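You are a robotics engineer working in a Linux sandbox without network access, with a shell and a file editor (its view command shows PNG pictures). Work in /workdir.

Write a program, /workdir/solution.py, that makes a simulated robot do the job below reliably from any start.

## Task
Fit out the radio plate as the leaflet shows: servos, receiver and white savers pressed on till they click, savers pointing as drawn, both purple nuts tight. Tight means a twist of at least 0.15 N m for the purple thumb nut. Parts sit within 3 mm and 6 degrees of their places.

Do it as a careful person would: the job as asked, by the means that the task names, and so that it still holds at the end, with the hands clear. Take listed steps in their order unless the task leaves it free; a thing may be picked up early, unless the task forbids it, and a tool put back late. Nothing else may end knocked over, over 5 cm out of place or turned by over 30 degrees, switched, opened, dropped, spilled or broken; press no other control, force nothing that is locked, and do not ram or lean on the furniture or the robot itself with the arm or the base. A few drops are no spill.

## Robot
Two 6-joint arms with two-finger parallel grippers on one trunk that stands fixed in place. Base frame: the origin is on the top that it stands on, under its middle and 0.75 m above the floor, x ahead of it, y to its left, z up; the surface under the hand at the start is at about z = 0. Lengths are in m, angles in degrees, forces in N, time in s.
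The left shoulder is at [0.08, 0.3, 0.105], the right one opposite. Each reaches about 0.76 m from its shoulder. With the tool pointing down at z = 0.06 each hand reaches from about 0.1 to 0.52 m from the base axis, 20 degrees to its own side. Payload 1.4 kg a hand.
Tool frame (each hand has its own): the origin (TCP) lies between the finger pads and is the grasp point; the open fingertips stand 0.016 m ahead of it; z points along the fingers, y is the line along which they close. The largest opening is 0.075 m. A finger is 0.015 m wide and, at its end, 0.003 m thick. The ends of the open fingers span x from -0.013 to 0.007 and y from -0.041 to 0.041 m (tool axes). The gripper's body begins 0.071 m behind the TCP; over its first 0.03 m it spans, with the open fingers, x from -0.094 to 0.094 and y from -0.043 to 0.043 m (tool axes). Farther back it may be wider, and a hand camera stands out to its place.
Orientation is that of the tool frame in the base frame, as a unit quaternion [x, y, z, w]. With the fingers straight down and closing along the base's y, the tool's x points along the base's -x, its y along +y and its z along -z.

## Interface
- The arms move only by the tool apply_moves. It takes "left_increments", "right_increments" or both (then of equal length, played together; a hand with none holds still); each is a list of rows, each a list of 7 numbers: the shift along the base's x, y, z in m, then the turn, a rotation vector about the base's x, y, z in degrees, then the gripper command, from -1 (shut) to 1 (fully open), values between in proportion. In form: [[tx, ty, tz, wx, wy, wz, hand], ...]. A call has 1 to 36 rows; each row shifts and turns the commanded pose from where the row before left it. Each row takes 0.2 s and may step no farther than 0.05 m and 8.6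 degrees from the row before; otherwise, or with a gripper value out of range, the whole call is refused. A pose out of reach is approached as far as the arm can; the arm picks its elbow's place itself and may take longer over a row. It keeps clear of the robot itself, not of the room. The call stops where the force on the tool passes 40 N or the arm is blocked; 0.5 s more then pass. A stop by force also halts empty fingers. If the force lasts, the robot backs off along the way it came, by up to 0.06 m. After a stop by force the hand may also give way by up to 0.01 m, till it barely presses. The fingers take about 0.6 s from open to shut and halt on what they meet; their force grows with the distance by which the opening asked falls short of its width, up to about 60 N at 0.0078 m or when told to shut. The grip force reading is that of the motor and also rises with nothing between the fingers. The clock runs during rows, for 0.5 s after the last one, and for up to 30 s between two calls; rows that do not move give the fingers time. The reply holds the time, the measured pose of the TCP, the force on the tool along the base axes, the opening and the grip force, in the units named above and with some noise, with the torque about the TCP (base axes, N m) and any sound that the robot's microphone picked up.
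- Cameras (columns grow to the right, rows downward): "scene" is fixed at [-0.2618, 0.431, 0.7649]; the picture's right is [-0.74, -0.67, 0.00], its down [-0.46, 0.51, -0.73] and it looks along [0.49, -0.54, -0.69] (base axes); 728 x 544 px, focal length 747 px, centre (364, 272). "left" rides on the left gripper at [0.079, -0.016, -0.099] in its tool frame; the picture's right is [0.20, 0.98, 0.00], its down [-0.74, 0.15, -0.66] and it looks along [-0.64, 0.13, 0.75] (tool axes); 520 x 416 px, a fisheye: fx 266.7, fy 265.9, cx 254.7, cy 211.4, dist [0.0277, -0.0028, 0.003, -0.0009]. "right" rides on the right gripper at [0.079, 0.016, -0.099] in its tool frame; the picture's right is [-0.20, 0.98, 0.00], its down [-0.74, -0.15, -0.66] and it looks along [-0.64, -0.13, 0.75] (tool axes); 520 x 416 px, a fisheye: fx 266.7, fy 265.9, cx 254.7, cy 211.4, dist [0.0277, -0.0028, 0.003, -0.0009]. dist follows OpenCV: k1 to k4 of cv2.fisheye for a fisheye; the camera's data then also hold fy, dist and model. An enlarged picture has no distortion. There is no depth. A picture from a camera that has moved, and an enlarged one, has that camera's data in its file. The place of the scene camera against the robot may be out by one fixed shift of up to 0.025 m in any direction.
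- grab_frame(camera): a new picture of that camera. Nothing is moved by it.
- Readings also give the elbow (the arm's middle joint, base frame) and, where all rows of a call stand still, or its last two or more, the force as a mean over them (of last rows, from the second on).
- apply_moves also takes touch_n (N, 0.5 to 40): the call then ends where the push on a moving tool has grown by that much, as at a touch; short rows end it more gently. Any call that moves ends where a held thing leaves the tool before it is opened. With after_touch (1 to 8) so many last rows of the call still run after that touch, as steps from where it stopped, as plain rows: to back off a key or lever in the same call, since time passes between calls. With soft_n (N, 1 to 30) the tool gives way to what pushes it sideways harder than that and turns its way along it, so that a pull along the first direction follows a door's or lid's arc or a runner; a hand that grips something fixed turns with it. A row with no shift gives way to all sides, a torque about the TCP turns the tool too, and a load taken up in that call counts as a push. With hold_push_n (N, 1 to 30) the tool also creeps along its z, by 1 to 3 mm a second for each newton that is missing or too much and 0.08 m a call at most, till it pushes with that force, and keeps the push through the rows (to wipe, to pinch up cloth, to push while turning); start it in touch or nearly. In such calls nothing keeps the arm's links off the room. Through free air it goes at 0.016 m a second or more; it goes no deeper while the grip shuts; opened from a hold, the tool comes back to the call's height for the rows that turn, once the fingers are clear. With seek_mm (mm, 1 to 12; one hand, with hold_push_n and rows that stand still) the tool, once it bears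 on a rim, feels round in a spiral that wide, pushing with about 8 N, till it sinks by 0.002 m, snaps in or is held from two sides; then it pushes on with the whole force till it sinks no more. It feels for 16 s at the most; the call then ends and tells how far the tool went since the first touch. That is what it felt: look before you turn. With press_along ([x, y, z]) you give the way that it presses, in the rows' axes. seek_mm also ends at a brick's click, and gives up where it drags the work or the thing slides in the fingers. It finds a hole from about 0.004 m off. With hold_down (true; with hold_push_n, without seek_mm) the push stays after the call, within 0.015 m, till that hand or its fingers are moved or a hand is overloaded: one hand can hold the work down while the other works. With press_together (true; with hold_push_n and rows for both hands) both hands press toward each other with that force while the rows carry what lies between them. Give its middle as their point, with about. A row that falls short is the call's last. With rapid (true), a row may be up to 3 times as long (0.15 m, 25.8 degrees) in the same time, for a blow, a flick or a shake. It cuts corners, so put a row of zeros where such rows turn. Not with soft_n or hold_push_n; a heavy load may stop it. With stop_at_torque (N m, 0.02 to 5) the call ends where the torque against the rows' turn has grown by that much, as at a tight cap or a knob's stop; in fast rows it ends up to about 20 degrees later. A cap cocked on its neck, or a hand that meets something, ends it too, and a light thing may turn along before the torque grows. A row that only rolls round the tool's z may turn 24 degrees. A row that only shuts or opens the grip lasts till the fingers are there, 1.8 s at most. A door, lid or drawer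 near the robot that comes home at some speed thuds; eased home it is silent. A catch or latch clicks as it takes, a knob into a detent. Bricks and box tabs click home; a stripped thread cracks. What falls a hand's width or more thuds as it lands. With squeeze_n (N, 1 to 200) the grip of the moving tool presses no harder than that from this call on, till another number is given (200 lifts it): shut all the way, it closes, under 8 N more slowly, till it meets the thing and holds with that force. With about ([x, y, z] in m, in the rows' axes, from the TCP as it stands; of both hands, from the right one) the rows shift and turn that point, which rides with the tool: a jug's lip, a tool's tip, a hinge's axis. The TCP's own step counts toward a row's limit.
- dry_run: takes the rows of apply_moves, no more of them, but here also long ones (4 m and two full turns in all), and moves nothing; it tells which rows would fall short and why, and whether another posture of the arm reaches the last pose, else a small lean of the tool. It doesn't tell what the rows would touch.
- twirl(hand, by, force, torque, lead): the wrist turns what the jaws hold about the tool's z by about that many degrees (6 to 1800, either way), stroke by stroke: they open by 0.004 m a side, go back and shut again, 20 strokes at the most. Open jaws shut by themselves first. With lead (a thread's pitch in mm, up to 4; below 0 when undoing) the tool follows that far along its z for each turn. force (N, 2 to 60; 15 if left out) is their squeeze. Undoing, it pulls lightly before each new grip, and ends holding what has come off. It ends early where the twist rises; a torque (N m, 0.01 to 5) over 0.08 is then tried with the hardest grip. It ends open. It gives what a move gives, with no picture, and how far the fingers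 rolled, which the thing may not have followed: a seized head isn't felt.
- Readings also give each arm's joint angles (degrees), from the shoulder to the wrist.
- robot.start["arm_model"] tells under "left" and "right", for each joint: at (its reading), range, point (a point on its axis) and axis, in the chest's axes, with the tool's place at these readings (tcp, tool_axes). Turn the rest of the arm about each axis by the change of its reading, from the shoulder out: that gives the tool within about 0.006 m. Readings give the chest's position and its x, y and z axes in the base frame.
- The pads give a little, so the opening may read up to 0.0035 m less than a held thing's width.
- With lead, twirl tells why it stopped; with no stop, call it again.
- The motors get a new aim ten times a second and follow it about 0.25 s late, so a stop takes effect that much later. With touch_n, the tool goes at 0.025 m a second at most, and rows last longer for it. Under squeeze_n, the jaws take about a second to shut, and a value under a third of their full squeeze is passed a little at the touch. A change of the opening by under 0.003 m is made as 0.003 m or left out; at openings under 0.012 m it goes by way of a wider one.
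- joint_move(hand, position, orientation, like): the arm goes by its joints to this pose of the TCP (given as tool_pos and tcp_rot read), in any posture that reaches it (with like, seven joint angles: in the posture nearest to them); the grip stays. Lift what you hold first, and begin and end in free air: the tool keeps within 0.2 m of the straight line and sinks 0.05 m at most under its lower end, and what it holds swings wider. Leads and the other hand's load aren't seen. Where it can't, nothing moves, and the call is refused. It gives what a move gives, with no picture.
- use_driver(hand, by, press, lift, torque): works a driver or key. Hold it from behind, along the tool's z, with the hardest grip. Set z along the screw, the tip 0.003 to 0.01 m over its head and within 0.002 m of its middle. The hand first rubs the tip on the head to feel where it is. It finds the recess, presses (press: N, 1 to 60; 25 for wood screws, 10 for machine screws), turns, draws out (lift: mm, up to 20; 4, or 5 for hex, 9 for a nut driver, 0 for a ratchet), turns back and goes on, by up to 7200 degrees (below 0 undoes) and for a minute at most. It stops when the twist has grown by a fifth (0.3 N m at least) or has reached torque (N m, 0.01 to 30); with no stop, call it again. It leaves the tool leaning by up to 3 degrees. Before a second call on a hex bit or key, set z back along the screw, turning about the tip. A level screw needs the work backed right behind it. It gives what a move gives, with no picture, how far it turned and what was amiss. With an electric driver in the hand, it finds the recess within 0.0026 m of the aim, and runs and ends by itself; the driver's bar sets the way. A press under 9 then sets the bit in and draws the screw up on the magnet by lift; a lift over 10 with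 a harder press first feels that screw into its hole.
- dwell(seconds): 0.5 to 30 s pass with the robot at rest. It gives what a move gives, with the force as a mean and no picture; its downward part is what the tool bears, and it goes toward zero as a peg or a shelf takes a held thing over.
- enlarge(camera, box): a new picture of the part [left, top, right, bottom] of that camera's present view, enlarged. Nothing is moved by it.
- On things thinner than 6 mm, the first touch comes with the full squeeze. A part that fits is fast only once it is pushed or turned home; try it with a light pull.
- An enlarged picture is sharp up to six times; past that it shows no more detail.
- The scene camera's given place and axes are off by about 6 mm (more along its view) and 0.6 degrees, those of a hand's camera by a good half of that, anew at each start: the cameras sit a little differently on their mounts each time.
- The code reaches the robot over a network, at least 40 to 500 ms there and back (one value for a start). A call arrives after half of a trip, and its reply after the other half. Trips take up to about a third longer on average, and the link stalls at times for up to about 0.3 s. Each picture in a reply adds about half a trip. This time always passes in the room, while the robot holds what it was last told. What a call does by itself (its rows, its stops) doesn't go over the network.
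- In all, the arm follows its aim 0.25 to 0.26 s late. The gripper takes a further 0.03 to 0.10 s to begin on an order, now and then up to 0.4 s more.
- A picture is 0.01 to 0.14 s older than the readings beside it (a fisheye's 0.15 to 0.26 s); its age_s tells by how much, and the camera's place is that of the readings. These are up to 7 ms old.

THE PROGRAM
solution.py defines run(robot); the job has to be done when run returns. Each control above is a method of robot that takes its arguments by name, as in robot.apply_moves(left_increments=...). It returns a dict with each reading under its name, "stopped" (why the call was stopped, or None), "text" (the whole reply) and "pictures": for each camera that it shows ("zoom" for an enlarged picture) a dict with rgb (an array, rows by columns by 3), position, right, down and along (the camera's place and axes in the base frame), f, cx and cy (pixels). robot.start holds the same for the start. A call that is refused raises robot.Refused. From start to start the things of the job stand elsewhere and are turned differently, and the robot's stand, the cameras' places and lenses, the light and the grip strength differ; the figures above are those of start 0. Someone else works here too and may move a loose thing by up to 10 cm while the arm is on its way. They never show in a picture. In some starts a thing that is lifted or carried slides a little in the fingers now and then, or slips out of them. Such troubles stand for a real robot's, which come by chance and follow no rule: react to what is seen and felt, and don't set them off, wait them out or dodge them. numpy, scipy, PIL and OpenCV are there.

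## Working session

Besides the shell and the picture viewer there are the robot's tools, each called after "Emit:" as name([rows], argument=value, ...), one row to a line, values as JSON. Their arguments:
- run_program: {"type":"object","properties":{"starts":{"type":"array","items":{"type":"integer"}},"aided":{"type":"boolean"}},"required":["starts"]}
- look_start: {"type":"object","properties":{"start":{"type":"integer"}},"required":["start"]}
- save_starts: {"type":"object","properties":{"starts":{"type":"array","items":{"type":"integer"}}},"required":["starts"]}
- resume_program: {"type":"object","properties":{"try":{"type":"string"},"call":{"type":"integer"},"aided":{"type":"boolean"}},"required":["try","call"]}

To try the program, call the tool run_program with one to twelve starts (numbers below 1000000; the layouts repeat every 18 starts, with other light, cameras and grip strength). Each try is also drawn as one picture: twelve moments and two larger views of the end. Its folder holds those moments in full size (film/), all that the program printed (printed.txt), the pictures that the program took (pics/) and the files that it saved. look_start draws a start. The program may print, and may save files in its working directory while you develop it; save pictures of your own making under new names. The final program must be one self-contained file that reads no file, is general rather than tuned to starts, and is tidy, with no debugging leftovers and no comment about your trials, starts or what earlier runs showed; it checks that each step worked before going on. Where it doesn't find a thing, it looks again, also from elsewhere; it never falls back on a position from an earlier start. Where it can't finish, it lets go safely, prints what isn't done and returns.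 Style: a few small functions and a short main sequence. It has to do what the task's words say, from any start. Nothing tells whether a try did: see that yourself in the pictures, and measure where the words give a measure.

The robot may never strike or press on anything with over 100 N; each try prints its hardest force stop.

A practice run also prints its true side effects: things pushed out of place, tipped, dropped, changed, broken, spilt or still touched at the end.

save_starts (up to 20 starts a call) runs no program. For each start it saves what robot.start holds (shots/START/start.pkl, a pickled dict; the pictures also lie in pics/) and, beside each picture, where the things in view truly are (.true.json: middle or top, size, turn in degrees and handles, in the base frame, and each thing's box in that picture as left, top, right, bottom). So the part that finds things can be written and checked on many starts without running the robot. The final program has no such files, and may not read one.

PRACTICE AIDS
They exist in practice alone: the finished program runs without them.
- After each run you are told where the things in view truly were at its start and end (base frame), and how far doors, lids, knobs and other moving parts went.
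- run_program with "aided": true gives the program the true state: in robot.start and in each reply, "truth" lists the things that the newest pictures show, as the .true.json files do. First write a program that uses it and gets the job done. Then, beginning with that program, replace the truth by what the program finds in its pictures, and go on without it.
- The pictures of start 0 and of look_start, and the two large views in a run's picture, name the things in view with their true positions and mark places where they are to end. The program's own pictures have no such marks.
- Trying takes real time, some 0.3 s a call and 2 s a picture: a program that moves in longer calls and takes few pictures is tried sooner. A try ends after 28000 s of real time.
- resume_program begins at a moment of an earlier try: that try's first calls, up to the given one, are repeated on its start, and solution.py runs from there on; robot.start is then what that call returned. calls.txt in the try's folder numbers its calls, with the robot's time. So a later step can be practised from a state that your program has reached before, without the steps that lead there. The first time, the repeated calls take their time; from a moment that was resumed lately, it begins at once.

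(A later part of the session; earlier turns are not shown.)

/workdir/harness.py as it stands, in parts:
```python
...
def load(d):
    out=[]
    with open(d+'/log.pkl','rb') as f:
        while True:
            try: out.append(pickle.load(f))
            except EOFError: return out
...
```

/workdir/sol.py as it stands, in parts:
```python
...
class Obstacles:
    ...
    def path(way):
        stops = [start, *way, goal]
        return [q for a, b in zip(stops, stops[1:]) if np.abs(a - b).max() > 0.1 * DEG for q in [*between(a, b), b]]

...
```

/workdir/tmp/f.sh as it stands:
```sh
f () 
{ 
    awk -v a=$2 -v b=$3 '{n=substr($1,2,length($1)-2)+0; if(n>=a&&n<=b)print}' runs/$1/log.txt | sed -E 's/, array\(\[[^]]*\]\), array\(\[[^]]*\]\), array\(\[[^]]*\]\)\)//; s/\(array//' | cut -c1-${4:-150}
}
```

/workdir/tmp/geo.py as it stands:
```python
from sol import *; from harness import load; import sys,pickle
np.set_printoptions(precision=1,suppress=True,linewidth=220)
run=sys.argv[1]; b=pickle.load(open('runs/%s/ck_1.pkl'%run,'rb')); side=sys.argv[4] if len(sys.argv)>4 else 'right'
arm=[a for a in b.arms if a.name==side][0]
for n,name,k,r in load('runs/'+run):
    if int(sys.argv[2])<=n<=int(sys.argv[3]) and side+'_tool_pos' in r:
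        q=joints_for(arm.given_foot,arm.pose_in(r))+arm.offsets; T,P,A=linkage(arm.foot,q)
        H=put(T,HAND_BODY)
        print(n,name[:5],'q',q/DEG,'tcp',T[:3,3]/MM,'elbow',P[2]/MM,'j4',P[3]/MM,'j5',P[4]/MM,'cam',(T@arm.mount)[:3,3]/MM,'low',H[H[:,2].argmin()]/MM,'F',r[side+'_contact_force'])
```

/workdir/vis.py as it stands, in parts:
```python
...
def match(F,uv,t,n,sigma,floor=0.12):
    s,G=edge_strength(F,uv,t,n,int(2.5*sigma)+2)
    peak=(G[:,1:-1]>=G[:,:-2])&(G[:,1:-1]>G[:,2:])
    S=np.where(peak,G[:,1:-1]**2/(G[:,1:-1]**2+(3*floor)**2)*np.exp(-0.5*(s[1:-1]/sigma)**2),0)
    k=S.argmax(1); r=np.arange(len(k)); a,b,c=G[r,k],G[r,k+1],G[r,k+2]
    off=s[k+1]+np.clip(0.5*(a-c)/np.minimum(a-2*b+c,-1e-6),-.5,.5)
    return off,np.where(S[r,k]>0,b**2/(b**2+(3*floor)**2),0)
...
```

View /workdir/tmp/m.png

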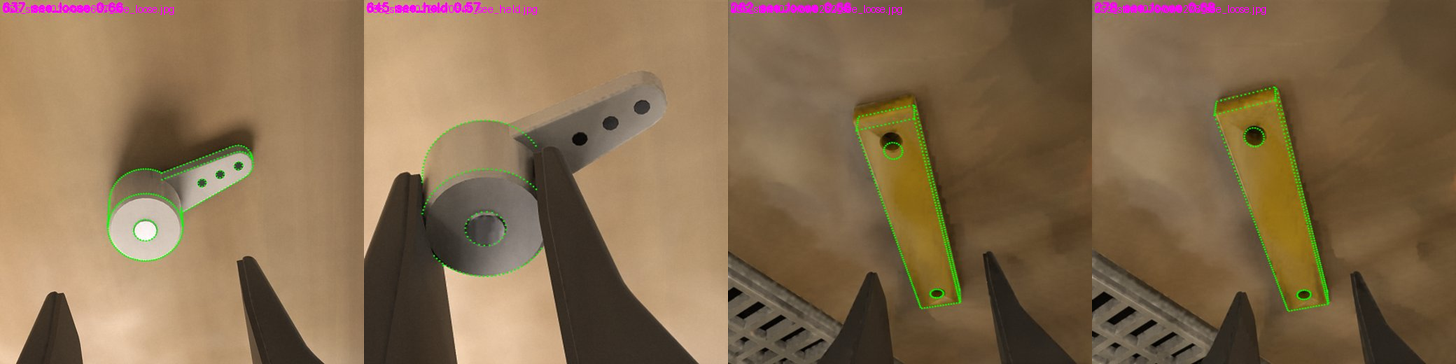

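```bash
cd /workdir && cat > tmp/lowf.py <<'E'
from harness import load; import glob,re,os,numpy as np
R=[]
for f in sorted(glob.glob('runs/04[4-9]*/log.txt')+glob.glob('runs/05*/log.txt')):
    t=open(f).read(); L={n:(k,r) for n,name,k,r in load(os.path.dirname(f))}
    part=''
    for line in t.splitlines():
        m=re.match(r'\[(\d+)\] PLAN \w+ (\w+)',line)
        if m: part=m.group(2)
        m=re.match(r'\[(\d+)\] lower (\S+)',line)
        if m:
            k,r=L[int(m.group(1))]; side='left' if 'left_increments' in k else 'right'
            R.append((r[side+'_contact_force'][2],float(m.group(2)),part,f[5:-8],m.group(1)))
F=np.array([r[0] for r in R]); print(len(F),np.percentile(F,[5,50,80,90,95,99]))
for r in sorted(R)[::-1][:48]: print('%.1f %.1f %s %s %s'%r,end=' | ')
E
./py tmp/lowf.py
```

```text
688 [ 0.635  1.9    2.7    4.5    5.965 12.925]
29.8 -13.5 servo 044_start221 131 | 24.9 -2.4 bar 055_start1079 268 | 20.0 -19.0 servo 044_start221 130 | 18.4 -3.3 bar 055_start1079 267 | 17.9 -3.3 servo 044_start224 262 | 16.9 -3.8 servo 055_start1079 145 | 15.1 -4.3 servo 044_start224 261 | 12.6 -3.7 servo 044_start237 129 | 11.3 -2.7 servo 044_start224 119 | 11.3 -3.6 bar 055_start1079 266 | 10.8 -4.4 servo 055_start1079 144 | 9.5 -13.9 servo 044_start224 260 | 8.8 -0.4 servo 046_start219 128 | 8.6 -3.1 servo 044_start224 118 | 8.2 -0.7 bar 055_start1079 281 | 7.9 -4.4 servo 044_start237 128 | 7.8 -2.2 servo 055_start1094 71 | 7.7 -1.0 bar 046_start256 437 | 7.6 1.7 saver 055_start1022 641 | 7.6 -2.4 servo 048_start306 134 | 7.2 -1.9 servo 049_start322 80 | 7.1 -2.1 bar 044_start235 264 | 6.9 2.1 servo 049_start315 142 | 6.9 0.3 saver 055_start1013 815 | 6.9 -3.4 servo 044_start224 117 | 6.5 -1.4 bar 046_start221 323 | 6.4 -1.2 saver 044_start221 804 | 6.4 -9.0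 saver 046_start254 613 | 6.3 0.9 servo 055_start320 126 | 6.3 -10.2 saver 046_start254 624 | 6.2 -0.8 bar 049_start323 249 | 6.1 -0.3 bar 049_start316 239 | 6.1 -2.6 servo 046_start219 127 | 6.1 -8.8 saver 044_start221 803 | 6.0 -1.4 bar 044_start239 304 | 5.9 -0.9 servo 055_start1079 67 | 5.7 -3.6 servo 055_start1079 143 | 5.6 2.2 servo 044_start224 239 | 5.6 1.5 servo 049_start322 157 | 5.6 0.2 servo 048_start311 140 | 5.6 -0.9 bar 055_start1094 233 | 5.6 -1.2 bar 044_start221 374 | 5.4 1.4 saver 046_start221 731 | 5.4 1.0 servo 044_start219 169 | 5.4 -1.0 bar 046_start253 490 | 5.3 1.1 saver 044_start235 837 | 5.3 0.8 servo 046_start256 97 | 5.3 -0.9 servo 044_start237 64 | 
```

```bash
cd /workdir && . tmp/f.sh; f 055_start1013 95 175 170 | grep -v "see_\|identify"; ./py tmp/geo.py 055_start1013 117 125 left | cut -c1-200
```

```text
[116] CHECKPOINT 1
[116] FOUND blue servo [-1.   4.6 -0.3] yaw 69
[116] FOUND red servo [-2.3  2.5  1. ] yaw 69
[116] FOUND green receiver [-1.1  6.  -0.4] yaw 0
[116] FOUND orange battery [-2.6  4.7 -0.5] yaw 0
[116] FOUND yellow bar [-2.1  5.7 -0.2] yaw -178
[116] FOUND purple nut [-0.1  4.  -0.4] yaw 12
[116] FOUND purple nut [ 1.8 -1.8 -0.4] yaw -115
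[116] FOUND white saver [-2.5  6.8 -0.3] yaw 0
[116] FOUND white saver [ 0.7  8.7 -0.3] yaw 0
[116] STEP 2 t 149.4
[118] PLAN blue servo left -24 [10.  0.] [359.1 129.   10. ]
[119]   >> apply_moves left hand out of reach, approached as far as the arm can: row 19 (row 19: the arm would meet the other arm; short by 0.006 m and 1.0 degrees)
[120] SETBACK a move was cut short
[124]   >> apply_moves left hand out of reach, approached as far as the arm can: row 3 (row 3: the arm would meet the other arm; short by 0.004 m and 0.0 degrees)
[129] PLAN blue servo left -24 [10.  0.] [359.1 129.   10. ]
[130]   >> apply_moves left hand out of reach, approached as far as the arm can: row 19 (row 19: the arm would meet the other arm; short by 0.039 m and 7.0 degrees)
[131] SETBACK a move was cut short
[135]   >> apply_moves left hand out of reach, approached as far as the arm can: row 3 (row 3: the arm would meet the other arm; short by 0.005 m and 0.0 degrees)
[138] PLAN blue servo left -24 [10.  0.] [359.1 129.   10. ]
[139]   >> apply_moves left hand out of reach, approached as far as the arm can: row 19 (row 19: the arm would meet the other arm; short by 0.043 m and 8.0 degrees)
[140] SETBACK a move was cut short
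[144]   >> apply_moves left hand out of reach, approached as far as the arm can: row 3 (row 3: the arm would meet the other arm; short by 0.003 m and 0.0 degrees)
[147] PLAN blue servo left -24 [10.  0.] [359.1 129.   10. ]
[148]   >> apply_moves left hand out of reach, approached as far as the arm can: row 18 (row 18: the arm would meet the other arm; short by 0.013 m and 2.0 degrees)
[149] SETBACK a move was cut short
[153]   >> apply_moves left hand out of reach, approached as far as the arm can: row 4 (row 4: the arm would meet the other arm; short by 0.005 m and 0.0 degrees)
[156] PLAN blue servo right 24 [0. 0.] [275.6 175.6  10. ]
[158] loose blue servo 0.15 0.17 [  -7.   -21.1   -1.3 -176.7   34.1    0. ]
[158] SETBACK it does not lie as it did
119 apply q [-67.5  45.2  50.6  65.5 109.5  70.2] tcp [ 230.1 -194.8   87.5] elbow [125.4 101.7 289.2] j4 [ 220.8 -129.2  324. ] j5 [ 229.9 -151.1  253.9] cam [ 296.2 -100.1  140.1] low [302.3 -80.3 1
120 joint q [-67.5  45.   50.9  65.2 109.5  70.3] tcp [ 230.4 -194.9   88.4] elbow [125.1 102.5 290. ] j4 [ 220.7 -128.3  324.6] j5 [ 229.9 -150.5  254.6] cam [ 296.5 -100.   140.7] low [302.7 -80.3 1
121 apply q [-67.5  45.   50.9  65.2 109.5  70.3] tcp [ 230.6 -194.8   88.4] elbow [125.2 102.6 290. ] j4 [ 220.9 -128.3  324.6] j5 [ 230.1 -150.4  254.6] cam [296.7 -99.9 140.7] low [302.9 -80.2 125.
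122 apply q [-67.5  45.   50.9  65.2 109.5  70.3] tcp [ 230.6 -194.8   88.4] elbow [125.2 102.6 290. ] j4 [ 220.9 -128.3  324.6] j5 [ 230.1 -150.4  254.6] cam [296.7 -99.9 140.7] low [302.9 -80.2 125.
123 joint q [-67.5  45.   50.9  65.2 109.5  70.4] tcp [ 230.7 -194.8   88.4] elbow [125.3 102.5 290. ] j4 [ 221.  -128.3  324.6] j5 [ 230.2 -150.4  254.6] cam [296.8 -99.9 140.7] low [303.  -80.2 125.
124 apply q [-67.5  45.2  47.4  68.2 109.6  70.4] tcp [ 230.7 -194.6  102.3] elbow [125.6 101.8 289.2] j4 [ 220.5 -126.8  338.1] j5 [ 229.8 -149.3  268.2] cam [296.8 -99.5 154.2] low [303.  -79.9 139.
125 joint q [-67.5  45.1  47.2  68.2 109.6  70.3] tcp [ 230.7 -195.1  104.1] elbow [125.4 102.1 289.5] j4 [ 220.1 -126.3  339.6] j5 [ 229.6 -149.1  269.9] cam [296.6 -99.7 155.7] low [302.8 -80.2 140.
```

```bash
cd /workdir; ls; ls src; wc -l src/*; cat src/d_arm.py
```

```text
__pycache__
build.py
core.py
dev.py
exp.py
final.py
fitdims.py
harness.py
mont.py
pics
py
refine.py
runs
shapes.py
shots
sol.py
solution.py
src
start0
tmp
vis.py
a_geometry.py
b_shapes.py
c_vision.py
d_arm.py
e_room.py
f_parts.py
g_bench.py
i_carry.py
j_nuts.py
k_main.py
  129 src/a_geometry.py
  140 src/b_shapes.py
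  248 src/c_vision.py
  204 src/d_arm.py
  135 src/e_room.py
  199 src/f_parts.py
  295 src/g_bench.py
  185 src/i_carry.py
   88 src/j_nuts.py
   63 src/k_main.py
 1686 total
# ---------------------------------------------------------------- cameras and arms

FULL_OPENING = 0.075
JOINT_PLAY = np.radians([[-0.42, -1.4, -1.25, -0.6, -0.65, -0.58], [0.42, 0.95, 0.55, 0.95, 0.75, 0.6]])
GIVE = np.array([2.5, 8, 6, 4, 4, 4])
EASING = (1, 1, 0.8, 0.6, 0.4, 0.3, 0.2, 0.1, 0.05, 0, 0)
STIFFNESS = np.array([80, 80, 80, 18, 15, 10])  # N m for each radian


def between(a, b):
    """Evenly spaced joint angles from a (left out) to b."""
    return list(np.linspace(a, b, int(np.abs((b - a) / np.radians([4, 4, 4, 5, 5, 7])).max()) + 2)[1:])


class Camera:
    """Its place is `mount` from where it is carried; `screens` are things that hide some of its view."""
    tool, screens = np.eye(4), []

    def __init__(self, robot, name):
        self.robot, self.name, self.lens = robot, name, robot.start["pictures"][name]
        self.mount = given_pose(self.lens)

    def picture(self):
        return View(self.robot.grab_frame(camera=self.name)["pictures"][self.name], self.tool @ self.mount)

    def clear_pixels(self, view):
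        return np.ones(view.rgb.shape[:2], bool)

    def zoom(self, points, margin):
        """An enlarged picture of these points and `margin` metres around them."""
        whole = View(self.lens, self.tool @ self.mount)
        pixels = whole.pixels(points).clip(0, whole.size - 1)
        half = np.ptp(pixels, axis=0).max() / 2 + margin * whole.focal[0] / norm(np.mean(points, axis=0) - whole.eye)
        half = np.clip(half, 42, whole.size[1] / 2 - 1)
        middle = ((pixels.min(0) + pixels.max(0)) / 2).clip(half, whole.size - 1 - half)
        reply = self.robot.enlarge(camera=self.name, box=[int(v) for v in (*middle - half, *middle + half)])
        return View(reply["pictures"]["zoom"], whole.pose)


class Arm(Camera):
    """Works in true poses: the offsets of its foot and joints are allowed for, and so is their friction."""

    def __init__(self, robot, side):
        super().__init__(robot, side)
        self.reply, self.outward = robot.start, 1 if side == "left" else -1
        self.foot = self.given_foot = FOOT * [1, self.outward, 1]
        self.offsets, self.joint_play, self.opening, self.clicks = np.zeros(6), JOINT_PLAY.copy(), FULL_OPENING, 0
        self.aim = self.read_pose = self.pose_in(robot.start)
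        self.mount = inv(self.read_pose) @ self.mount
        self.parked, self.calibrated, self.carry = True, False, None

    def pose_in(self, reply):
        return pose(reply[self.name + "_tool_pos"], Rotation.from_quat(reply[self.name + "_tcp_rot"]).as_matrix())

    def call(self, control, **arguments):
        self.reply = getattr(self.robot, control)(**arguments)
        heard = " ".join(line for line in self.reply["text"].splitlines() if line.startswith("heard"))
        self.clicks += heard.count("snap") - heard.count("pop")
        self.read_pose = self.pose_in(self.reply)
        return self.reply

    @property
    def joints(self):
        return joints_for(self.given_foot, self.read_pose) + self.offsets

    @property
    def command(self):
        return joints_for(self.given_foot, self.aim) + self.offsets

    @property
    def tool(self):
        return tool_at(self.foot, self.joints)

    @property
    def width(self):
        return self.reply[self.name + "_width"]

    @property
    def screens(self):
        return [(fingers_shape(self.width), self.tool)]

    def clear_pixels(self, view):
        """The pixels that the hand does not cover."""
        covered = np.zeros(view.rgb.shape[:2], np.uint8)
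        covered[int(0.75 * len(covered)):] = 1
        for finger in np.split(hand_points(self.width)[len(HAND_BODY):], 2):
            cv2.fillConvexPoly(covered, cv2.convexHull(np.int32(view.pixels(put(self.tool, finger)))), 1)
        return cv2.dilate(covered, np.ones((7, 7))) == 0

    def first_doubt(self):
        """Covariance of the joints' and the foot's offsets: at the start the tool is about where it is read."""
        causes = np.block([[3 * DEG * np.eye(6), np.zeros((6, 3))],
                           [-3 * DEG * jacobian(self.foot, self.joints)[:3], 5 * MM * np.eye(3)]])
        return causes @ causes.T

    def reaches(self, T, margin=4 * DEG):
        """Joint angles for a tool pose, or None."""
        q = joints_for(self.foot, T)
        read = q - self.offsets
        return q if np.all((read > JOINT_RANGE[:, 0] + margin) & (read < JOINT_RANGE[:, 1] - margin)) else None

    def play(self, rows, **options):
        """Plays rows of steps; tells whether all of them ran."""
        grip = 2 * self.opening / FULL_OPENING - 1
        reply = self.call("apply_moves", **{self.name + "_increments": [[*row, grip] for row in rows]}, **options)
        complete = not reply["stopped"] and "out of reach" not in reply["text"]
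        if not complete:
            self.relax()
        return complete

    def relax(self):
        """Makes the pose that the arm is in its command, after the robot has changed that by itself."""
        self.aim = self.read_pose
        with suppress(self.robot.Refused):
            self.call("joint_move", hand=self.name, position=list(self.aim[:3, 3]),
                      orientation=list(Rotation.from_matrix(self.aim[:3, :3]).as_quat()),
                      like=list(self.reply[self.name + "_joint angles"]))

    def send(self, commands, **options):
        """Plays joint commands; tells whether all of them ran."""
        rows = []
        for q in commands:
            step = gap(self.aim, tool_at(self.given_foot, np.clip(q - self.offsets, *(JOINT_RANGE + [DEG, -DEG]).T)))
            count = int(max(norm(step[:3]) / 0.045, norm(step[3:]) / (8 * DEG))) + 1
            rows += [np.r_[step[:3], step[3:] / DEG] / count] * count
            self.aim = nudge(self.aim, step)
        return all(self.play(rows[first:first + 36], **options) for first in range(0, len(rows), 36))

    def follow(self, path, **options):
        """Moves through true joint angles. A joint first gives a little, then slips, so its command leads it."""
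        q = self.joints
        lead = self.command - q
        low, high = np.minimum(self.joint_play[0], lead), np.maximum(self.joint_play[1], lead)
        commands = []
        for step in np.diff([q, *path], axis=0):
            if np.abs(step).max() > DEG:
                low, high = self.joint_play
            q, lead = q + step, np.clip(lead + GIVE * step, low, high)
            commands.append(q + lead)
        return self.send(commands + commands[-1:] * 3, **options)

    def glide(self, T, pace=6 * MM):
        """Moves the tool in a straight line."""
        start = self.tool
        step = gap(start, T)
        count = int(max(norm(step[:3]) / pace, norm(step[3:]) / (3 * DEG))) + 1
        return self.follow([joints_for(self.foot, nudge(start, step * (k + 1) / count)) for k in range(count)])

    def land(self, T, tolerance, tries=6):
        """Comes down on T with a short run-up of every joint, learning their play, till it is near enough sideways."""
        q = joints_for(self.foot, T)
        run_up = np.linalg.solve(jacobian(self.foot, q), [0, 0, -10 * MM, 0, 0, 0])
        run_up[[0, 1, 4, 5]] = np.maximum(run_up[[0, 1, 4, 5]], 0) + DEG
        way = (run_up > 0).astype(int), np.arange(6)
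        for attempt in range(tries):
            back = run_up + np.sign(run_up) * np.ptp(JOINT_PLAY, axis=0)
            if not self.send([q + self.joint_play[way] - back * share for share in EASING]):
                raise Setback("a move was cut short")
            if norm(gap(self.tool, T)[:3]) > 0.02:
                break
            self.joint_play[way] += 0.6 * np.clip(q - self.joints, -0.6 * DEG, 0.6 * DEG)
            self.joint_play = self.joint_play.clip(JOINT_PLAY - 0.8 * DEG, JOINT_PLAY + 0.8 * DEG)
            if norm(gap(self.tool, T)[:3] * [1, 1, 0.35]) < tolerance * (1 + 0.12 * attempt):
                return
        if norm(gap(self.tool, T)[:3] * [1, 1, 0.5]) > 5 * MM:
            raise Setback("something is in the way")

    def lower(self, T):
        """Glides down to T, and makes up for the height that the joints miss by sticking or slipping."""
        goal = T
        for _ in range(3):
            self.glide(goal, 3 * MM)
            missed = T[2, 3] - self.tool[2, 3]
            say('lower', missed / MM)
            if abs(missed) < 2.5 * MM:
                return
            if missed < -9 * MM:
                raise Setback("something is in the way")
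            goal = raised(goal, 0.6 * np.clip(missed, -6 * MM, 6 * MM))

    def press(self, force):
        """Pushes straight down for a moment: each joint is led by as much as its share of the force bends it."""
        rest, lead = self.command, -jacobian(self.foot, self.joints)[2] * force / STIFFNESS
        self.send([rest + lead * share for share in (0.25, 0.5, 0.75, 1, 1, 1, 1, 1, 0.6, 0.3, 0, 0)])

    def grip(self, opening):
        self.opening = min(opening, FULL_OPENING)
        self.play(np.zeros((3, 6)))

    def find_mount(self):
        """Finds how the camera sits on the hand from the outline of the fingers."""
        sightings = []
        for opening in (0.015, 0.042, FULL_OPENING):
            self.grip(opening)
            shape = fingers_shape(self.width)
            view = self.zoom(put(self.tool, shape.hull[shape.hull[:, 2] > -0.02]), 8 * MM)
            view.pose = self.mount
            sightings.append((shape, view))
        shape, view = sightings[0]
        guesses = [pose(self.mount[:3, 2] * depth * MM) for depth in (-10, -5, 0, 5, 10)]
        starts = [recognise(shape, [T], view, 10 * MM, trust(4, 0.3)).pose for T in guesses]
        self.mount = inv(best_of(Match(sightings, T, trust(4, 0.3), np.eye(4)) for T in starts).pose) @ self.mount
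```

```bash
cd /workdir; cat src/e_room.py src/f_parts.py
```

```text
# ---------------------------------------------------------------- keeping clear of things

CELL, GRID_START, GRID_SIZE = 2 * MM, np.array([-0.3, -0.9]), np.array([560, 850])
GRID = np.dstack([*np.meshgrid(*(GRID_START[k] + CELL * np.arange(GRID_SIZE[k]) for k in (0, 1)), indexing="ij"),
                  np.zeros(GRID_SIZE)])
TRUNK = Shape(1e3).prism(circle(0, 0, 50, 16), 0, 110).prism(circle(0, 0, 32, 16), 0, 800)
PEDESTAL = Shape(1e3).prism(circle(0, 0, 40, 16), -105, 45)
HAND_BODY = MM * np.array([*product(np.linspace(-94, 6, 6), np.linspace(-45, 45, 5), [-71]),
                           *product((78, 100), (-30, 0, 30), (-94, -120)),
                           *((x, y, z) for x, y in circle(-44, 0, 40, 8) for z in (-120, -190))])

HOUSING = np.c_[circle(0, 0, 0.045, 8), np.full(8, -0.025)]
PARKED = np.radians([0, -12, 95, 75, 90, 0])


def cells(points):
    return tuple(((points[:, :2] - GRID_START) / CELL).round().astype(int).clip(0, GRID_SIZE - 1).T)


def disc(radius):
    return cv2.getStructuringElement(cv2.MORPH_ELLIPSE, (2 * round(radius / CELL) + 1,) * 2)


def height_map(things):
    heights = np.zeros(GRID_SIZE, np.float32)
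    for top, corners in sorted(((put(T, c)[:, 2].max(), put(T, c)) for shape, T in things for c in shape.corners),
                               key=lambda entry: entry[0]):
        cv2.fillConvexPoly(heights, cv2.convexHull(np.int32(cells(corners)[::-1]).T.copy()), float(top))
    return heights


@lru_cache
def hand_points(opening):
    points = [HAND_BODY]
    for sections in (finger_sections(opening, sign) for sign in (1, -1)):
        points += [np.linspace(a, b, 6).reshape(-1, 3) * MM for a, b in zip(sections, sections[1:])]
    return np.vstack(points)


SHELL = np.vstack([hand_points(FULL_OPENING)[len(HAND_BODY):],
                   MM * np.array([*product((-83, -44, -5), (-62, 0, 62), [-71])])])


def spheres_round(q):
    """Spheres that hold the left arm in a posture."""
    T, joints, _ = linkage(FOOT, q)
    stops = np.c_[[*joints[1:5], *put(T, [[0, 0, -0.1], [-0.01, 0, -0.02]])], [0.045, 0.05, 0.06, 0.06, 0.11, 0.06]]
    return np.vstack([np.linspace(a, b, 6) for a, b in zip(stops, stops[1:])])


PARKED_ARM = spheres_round(PARKED)


def core_of(joints):
    """Points through an arm's foot and upper arm."""
    return np.array([joints[0] - 0.06 * Z, *np.linspace(joints[1], joints[2], 9)])


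PARKED_CORE, CORE_RADII = core_of(linkage(FOOT, PARKED)[1]), np.array([0.047, 0.049, *[0.04] * 8])


def room_from_robot(arm, q):
    """How far the hand is from both feet and upper arms by the readings; near zero the robot holds it back."""
    T, joints, _ = linkage(arm.given_foot, q - arm.offsets)
    cores = put(inv(T), [*core_of(joints), *PARKED_CORE * [1, -arm.outward, 1]])
    to_camera = norm(cores - [0.084, -0.024 * arm.outward, -0.109]) - 0.016
    return (np.minimum(cdist(SHELL, cores).min(0), to_camera) - np.r_[CORE_RADII, CORE_RADII + 0.018]).min()


class Obstacles:
    """Known things as a height map. What is not seen to be bare table counts as a heap that may be there."""

    def __init__(self, things, bare):
        self.known = height_map(things)
        self.solid = np.where(self.known > 0, self.known, -0.008)
        self.widened = cv2.dilate(self.known, disc(12 * MM))
        depth = distance_transform_edt(~bare, sampling=(0.3 * CELL, CELL))
        self.unseen = np.where(depth > 0, 0.03 + depth + depth ** 2 / 0.01, 0)
        self.unseen_widened = np.maximum(self.unseen, 0.055 * cv2.dilate(np.uint8(~bare), disc(12 * MM)))
        self.room = distance_transform_edt(bare & (self.known == 0), sampling=CELL)

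    def risk(self, arm, q, points):
        """How deep the arm, with these points in the tool's frame, is in known things, and how risky it stands.

        Behind the fingertips the points are sparse, so things are widened there lest a stud slip between them."""
        T, joints, axes = linkage(arm.foot, q)
        points = put(T, points)
        room = cdist(points, np.linspace(joints[1], joints[2], 14)).min() - 0.031
        if room < 0.09 or T[1, 3] * arm.outward < -0.05:
            room = min(room, room_from_robot(arm, q))
        points = np.vstack([points, *(HOUSING + at for at in (joints[2], joints[3], joints[4] - 0.07 * axes[4]))])
        room = min(room, (cdist(points * [1, -arm.outward, 1], PARKED_ARM[:, :3]) - PARKED_ARM[:, 3]).min())
        at, height = cells(points), points[:, 2]
        behind, ahead = (points - T[:3, 3]) @ T[:3, 2] < -0.03, cells(np.maximum(points, [0.14, -9, -9]))
        tops = np.where(behind, self.widened[at], self.solid[at])
        unseen = np.where(behind, self.unseen_widened[ahead], self.unseen[ahead])
        return (max((tops - height).max(), 0.005 - room),
                (self.widened[at] + 0.012 - height).clip(0).sum() / 0.2 + (unseen - height).clip(0, 0.15).sum() / 0.025
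                + max(0, 0.025 - room) / 0.005)


def lifted(arm, q, height):
    """Joint angles that bring the tool up to a height, leaning it outward as far as that takes."""
    T = tool_at(arm.foot, q)
    T = raised(T, max(0, height - T[2, 3]))
    for lean, pull in product(range(0, 50, 5), (0, 0.02, 0.05)):
        swing = turn(q[0] * Z)
        higher = arm.reaches(pose(T[:3, 3] - pull * swing[:, 0], turn(-lean * DEG * swing[:, 1]) @ T[:3, :3]))
        if higher is not None:
            return higher
    return q


def route(arm, goal, obstacles, points):
    """The least risky of a few ways to the goal: direct, lifted, and by way of a posture over the work."""
    start, ways = arm.joints, []
    for height in (0, 0.09, 0.13, 0.17, 0.22):
        first, last = lifted(arm, start, height), lifted(arm, goal, height)
        ways.append([first, last])
        for swing in ((first[0] + last[0]) / 2, -0.5 * arm.outward):
            hub = np.r_[swing, 0, 85 * DEG, 70 * DEG, 90 * DEG]
            ways.append([first, np.r_[hub, first[5]], np.r_[hub, last[5]], last])
            ways.append([first, np.r_[hub, (first[5] + last[5]) / 2], last])

    def path(way):
        stops = [start, *way, goal]
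        return [q for a, b in zip(stops, stops[1:]) if np.abs(a - b).max() > 0.1 * DEG for q in [*between(a, b), b]]

    def cost(steps):
        depth, risk = np.array([obstacles.risk(arm, q, points) for q in steps]).T
        return (depth.clip(0) / MM).sum() + risk.sum() + 0.02 * len(steps)

    return min((path(way) or [goal] for way in ways), key=cost)


# ---------------------------------------------------------------- the parts and how they can be held

UPRIGHT = np.eye(4)
ROLLS = [turned(UPRIGHT, k * np.pi / 2 * Y, 14.5 * MM * Z) for k in (1, -1, 2)]
PRINTED_AREA = np.dstack([*np.meshgrid(np.arange(-6, 6, 0.25), np.arange(-23, 23, 0.25)), np.full((184, 48), 29)]) * MM
STEEP_TILTS = (0, -15, 15, -30, 30, -40, 40, -45, 45)
ON_ITS_SIDE = [pose((-way * 19 * MM, 0, 10 * MM), turn(way * np.pi / 2 * Y)) for way in (1, -1)]


class Grasp:
    """A pose of the tool in a part's frame. The fingertips straddle `point` and stay `floor` above the table."""

    def __init__(self, rest, point, heading, tilt, width, floor):
        axes = turn(heading * DEG * Z) @ turn(tilt * DEG * Y) @ DOWN
        tip = np.r_[put(rest, np.array(point) * MM)[:2], (floor + 6 * abs(np.sin(tilt * DEG))) * MM]
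        self.pose = inv(rest) @ pose(tip - axes @ [-MM, 0, FINGERTIP], axes)
        self.rest, self.tilt, self.width, self.drawback = rest, tilt, width * MM, 0.0
        self.opening = min(self.width + 16 * MM, FULL_OPENING)


def grasps(rest, point, headings, width, floor, tilts=(0, -12, 12, -24, 24)):
    return [Grasp(rest, point, heading, tilt, width, floor) for heading in headings for tilt in tilts]


class Part:
    """It is fitted with one of `holds`; `spares` only serve to move it about on the table.

    `symmetry` counts the turns at which it looks the same; `entry` is how far it goes down into its place.
    Besides upright it can lie in `rests`, and in `rolls`, which only its print tells from upright.
    One that `swivels` has a round hub, so neither the fingers nor its seat set the way it points."""

    def __init__(self, name, shape, holds, spares, symmetry, entry, rests=(), rolls=(), clicks=False, swivels=False,
                 threaded=False):
        self.name, self.shape, self.symmetry = name, shape, symmetry
        self.grasps, self.fitting_grasps = holds + spares, [grasp for grasp in holds if abs(grasp.tilt) <= 12]
        self.entry, self.clicks, self.swivels, self.threaded = entry * MM, clicks, swivels, threaded
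        self.rests, self.unlike_rests, self.rolls = [UPRIGHT, *rests, *rolls], [UPRIGHT, *rests], rolls
        self.colour, self.radius = name.split()[0], norm(shape.hull - shape.middle).max()
        self.pose = self.place = None

    def discourage(self, grasp, amount):
        """Adds to the drawback of a grasp and of those like it."""
        for other in self.grasps:
            other.drawback += amount * max(0, 1 - norm(gap(grasp.pose, other.pose) / np.repeat([0.04, 50 * DEG], 3)))

    def twins(self, T):
        return [T @ flat(0, 0, 2 * np.pi * k / self.symmetry) for k in range(self.symmetry)]

    def lyings(self, spot, rests=None, step=12):
        """The ways in which it may lie with its middle over a spot on the table."""
        rests = rests or self.unlike_rests
        return [flat(*spot[:2], yaw * DEG) @ pose(-put(rest, self.shape.middle) * [1, 1, 0]) @ rest
                for rest in rests for yaw in range(0, 360 // (self.symmetry if len(rests) == 1 else 1), step)]

    def rolled_as_printed(self, T, view):
        """The roll of T that has the print where it shows, or else out of sight, on a side rather than below."""
        def likelihood(rolled):
            points = put(rolled, PRINTED_AREA)
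            if unit(view.eye - points.mean((0, 1))) @ rolled[:3, 2] < 0.4:
                return 0.015 + 0.001 * round(rolled[2, 2])
            light = view.sample(view.tones[..., 0], points, 1).astype(np.float32)
            return (cv2.morphologyEx(light, cv2.MORPH_BLACKHAT, np.ones((9, 9))) > 0.03 * light).mean()

        return max((T @ roll for roll in (UPRIGHT, *self.rolls)), key=likelihood) if self.rolls else T

    @property
    def middle(self):
        return put(self.pose, self.shape.middle)

    def rest_of(self, T):
        return max(self.rests, key=lambda rest: rest[2, :3] @ T[2, :3])

    def levelled(self, T):
        """The nearest pose in which the part lies level."""
        M = T[:3, :3] @ self.rest_of(T)[:3, :3].T
        axes = turn(np.arctan2(M[1, 0] - M[0, 1], M[0, 0] + M[1, 1]) * Z) @ self.rest_of(T)[:3, :3]
        return pose(put(T, self.shape.middle) - axes @ self.shape.middle, axes)


def servo(colour):
    holds, spares = grasps(UPRIGHT, (0, 2, 0), (90, 270), 20, 29.5), []
    for rest in ON_ITS_SIDE:
        spares += grasps(rest, (0, 0, 27.1), (0, 180), 54, 2.5, STEEP_TILTS)
        spares += grasps(rest, (0, 12, 19), (90, 270), 38, 4) + grasps(rest, (0, -10, 22), (90, 270), 43.5, 3)
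        spares += grasps(rest, (0, 0, 12), [180 * (rest[0, 2] > 0)], 40, 4, (0, -12, 12))
    return Part(colour + " servo", servo_shape(), holds, spares, 1, 25.5, ON_ITS_SIDE, clicks=True)


def receiver():
    holds = grasps(UPRIGHT, (0, 0, 0), (90, 270), 26, 9.5) + grasps(UPRIGHT, (0, 0, 0), (0, 180), 36, 9.5)
    return Part("green receiver", receiver_shape(), holds, [], 1, 6, clicks=True)


def battery():
    holds, spares = grasps(UPRIGHT, (0, 0, 0), (90, 270), 29, 12.5), []
    for rest in (UPRIGHT, *ROLLS):
        spares += grasps(rest, (0, 0, 14.5), (0, 180), 52, 8, STEEP_TILTS)
        spares += [grasp for y in (-14, 14) for grasp in grasps(rest, (0, y, 14.5), (90, 270), 29, 10, (0, -24, 24))]
    return Part("orange battery", battery_shape(), holds, spares, 2, 9, rolls=ROLLS)


def bar():
    holds = grasps(UPRIGHT, (0, 0, 0), (90, 270), 18, 1.5)
    spares = [grasp for y in (-33, -18, 18, 33) for grasp in grasps(UPRIGHT, (0, y, 0), (90, 270), 18, 2)]
    return Part("yellow bar", bar_shape(), holds, spares, 2, 17.5)


def nut():
    holds = grasps(UPRIGHT, (0, 0, 0), range(0, 360, 30), 24, 5)
    return Part("purple nut", nut_shape(), holds, [], 12, 9.5, threaded=True)


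def saver():
    """Its arm has to show beside the fingers; with that pointing at the camera, its distance is hard to tell."""
    holds = grasps(UPRIGHT, (0, 0, 0), [*range(-15, 200, 30), 270], 15, 4.5)
    part = Part("white saver", saver_shape(), holds, [], 1, 5.5, clicks=True, swivels=True)
    for heading, amount in ((90, 8), (270, 3), (-15, 1.5), (195, 1.5)):
        part.discourage(Grasp(UPRIGHT, (0, 0, 0), heading, 0, 15, 4.5), amount)
    return part


def in_plate(x, y, z):
    return pose(np.array([x, y, z]) * MM)


# ---------------------------------------------------------------- choosing grasps

REGRASP_COST = 10.0
SLANTS = ((0, 0, 0), (10, 5, 0), (10, 0, -10), (10, 0, 10), (20, 10, 0), (22, 0, -20), (22, 0, 20))  # cost, lean, twist


def stance_cost(arm, T, grasp, obstacles, lift):
    """What speaks against holding the tool at T and `lift` above it; infinite if that cannot be done."""
    low = arm.reaches(T) if T[2, 2] < -0.6 else None
    high = None if low is None else arm.reaches(raised(T, lift))
    if high is None:
        return np.inf
    depth, risk = obstacles.risk(arm, low, hand_points(grasp.opening))
    depth = max(depth, 0.005 - room_from_robot(arm, high))
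    slack = np.minimum([low, high] - JOINT_RANGE[:, 0], JOINT_RANGE[:, 1] - [low, high]).min(0)
    strain = (1 - slack / np.radians([15, 15, 25, 15, 15, 15])).clip(0).sum()
    cost = risk * (1 + risk / 50) + 3 * strain + 5 * (1 + T[2, 2]) + 2 * (not arm.calibrated)
    return cost if depth <= 0 else cost + 40 + 5 * depth / MM if depth < 0.01 else np.inf


def askew(arm, T, lean, twist):
    """The tool pose leaned about the fingertips, so that the arm need not stretch as far, and twisted about them."""
    tip = put(T, FINGERTIP * Z)
    return turned(turned(T, twist * DEG * Z, tip), lean * DEG * unit(np.cross(tip - arm.foot, Z)), tip)


def best_pick(arm, part, grasp, obstacles):
    """Cost, lean and twist of a pick; where the hand has no room to stand square, the fingers square the part up."""
    best = np.inf, 0, 0
    for extra, lean, twist in SLANTS if grasp.rest is part.rest_of(part.pose) else ():
        if extra < best[0] and (grasp.width < 0.03 or not twist):
            T = askew(arm, part.pose @ grasp.pose, lean, twist)
            best = min(best, (extra + stance_cost(arm, T, grasp, obstacles, 0.03), lean, twist))
    return best


def free_spots(obstacles, part, count=8):
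    """Places on the table with room for a part, some way apart."""
    spots = np.array(list(product(np.arange(0.16, 0.42, 0.02), np.arange(-0.5, 0.2, 0.02), [0])))
    room, chosen = obstacles.room[cells(spots)], []
    for spot in spots[np.argsort(-room)][np.sort(-room) < -part.radius - 0.006]:
        if all(norm(spot - other) > 0.07 for other in chosen):
            chosen.append(spot)
    return chosen[:count]


def plan(arms, part, goal, obstacles):
    """The first move of the best way to the goal, with stops on the table to turn the part or change hands.

    Gives the arm, the grasp, its lean and twist, and where to take the part (None for the goal)."""
    holds = list(product(arms, part.grasps))
    drawbacks = np.array([grasp.drawback for _, grasp in holds])
    picks = np.array([best_pick(arm, part, grasp, obstacles) for arm, grasp in holds])
    endings = np.full(len(holds), np.inf)
    for k, (arm, grasp) in enumerate(holds):
        for T in part.twins(goal) if grasp in part.fitting_grasps else ():
            cost = stance_cost(arm, T @ grasp.pose, grasp, obstacles, part.entry + 0.015) + abs(grasp.tilt) / 4
            endings[k] = min(endings[k], cost)
    onward, stops = endings, [None] * len(holds)
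    if (picks[:, 0] + drawbacks + endings).min() > REGRASP_COST:
        now = part.rest_of(part.pose)
        rests = [rest for rest in part.rests if rest is now or rest[2, 2] > now[2, 2] + 0.5]
        places = [T for spot in free_spots(obstacles, part) for T in part.lyings(spot, rests, 15)]
        there = np.array([[stance_cost(arm, T @ grasp.pose, grasp, obstacles, 0.03) for arm, grasp in holds]
                          for T in places])
        made_for = np.array([[grasp.rest is part.rest_of(T) for _, grasp in holds] for T in places])
        for _ in range(3 if places else 0):
            by_stop = there + np.where(made_for, there + drawbacks + onward, np.inf).min(1)[:, None] + REGRASP_COST
            onward = np.minimum(endings, by_stop.min(0))
            stops = [places[k] if better else None for k, better in zip(by_stop.argmin(0), onward < endings)]
    totals = picks[:, 0] + drawbacks + onward
    if not np.isfinite(totals.min()):
        raise Setback("no way to take it to its place")
    return *holds[totals.argmin()], picks[totals.argmin(), 1:], stops[totals.argmin()]
```

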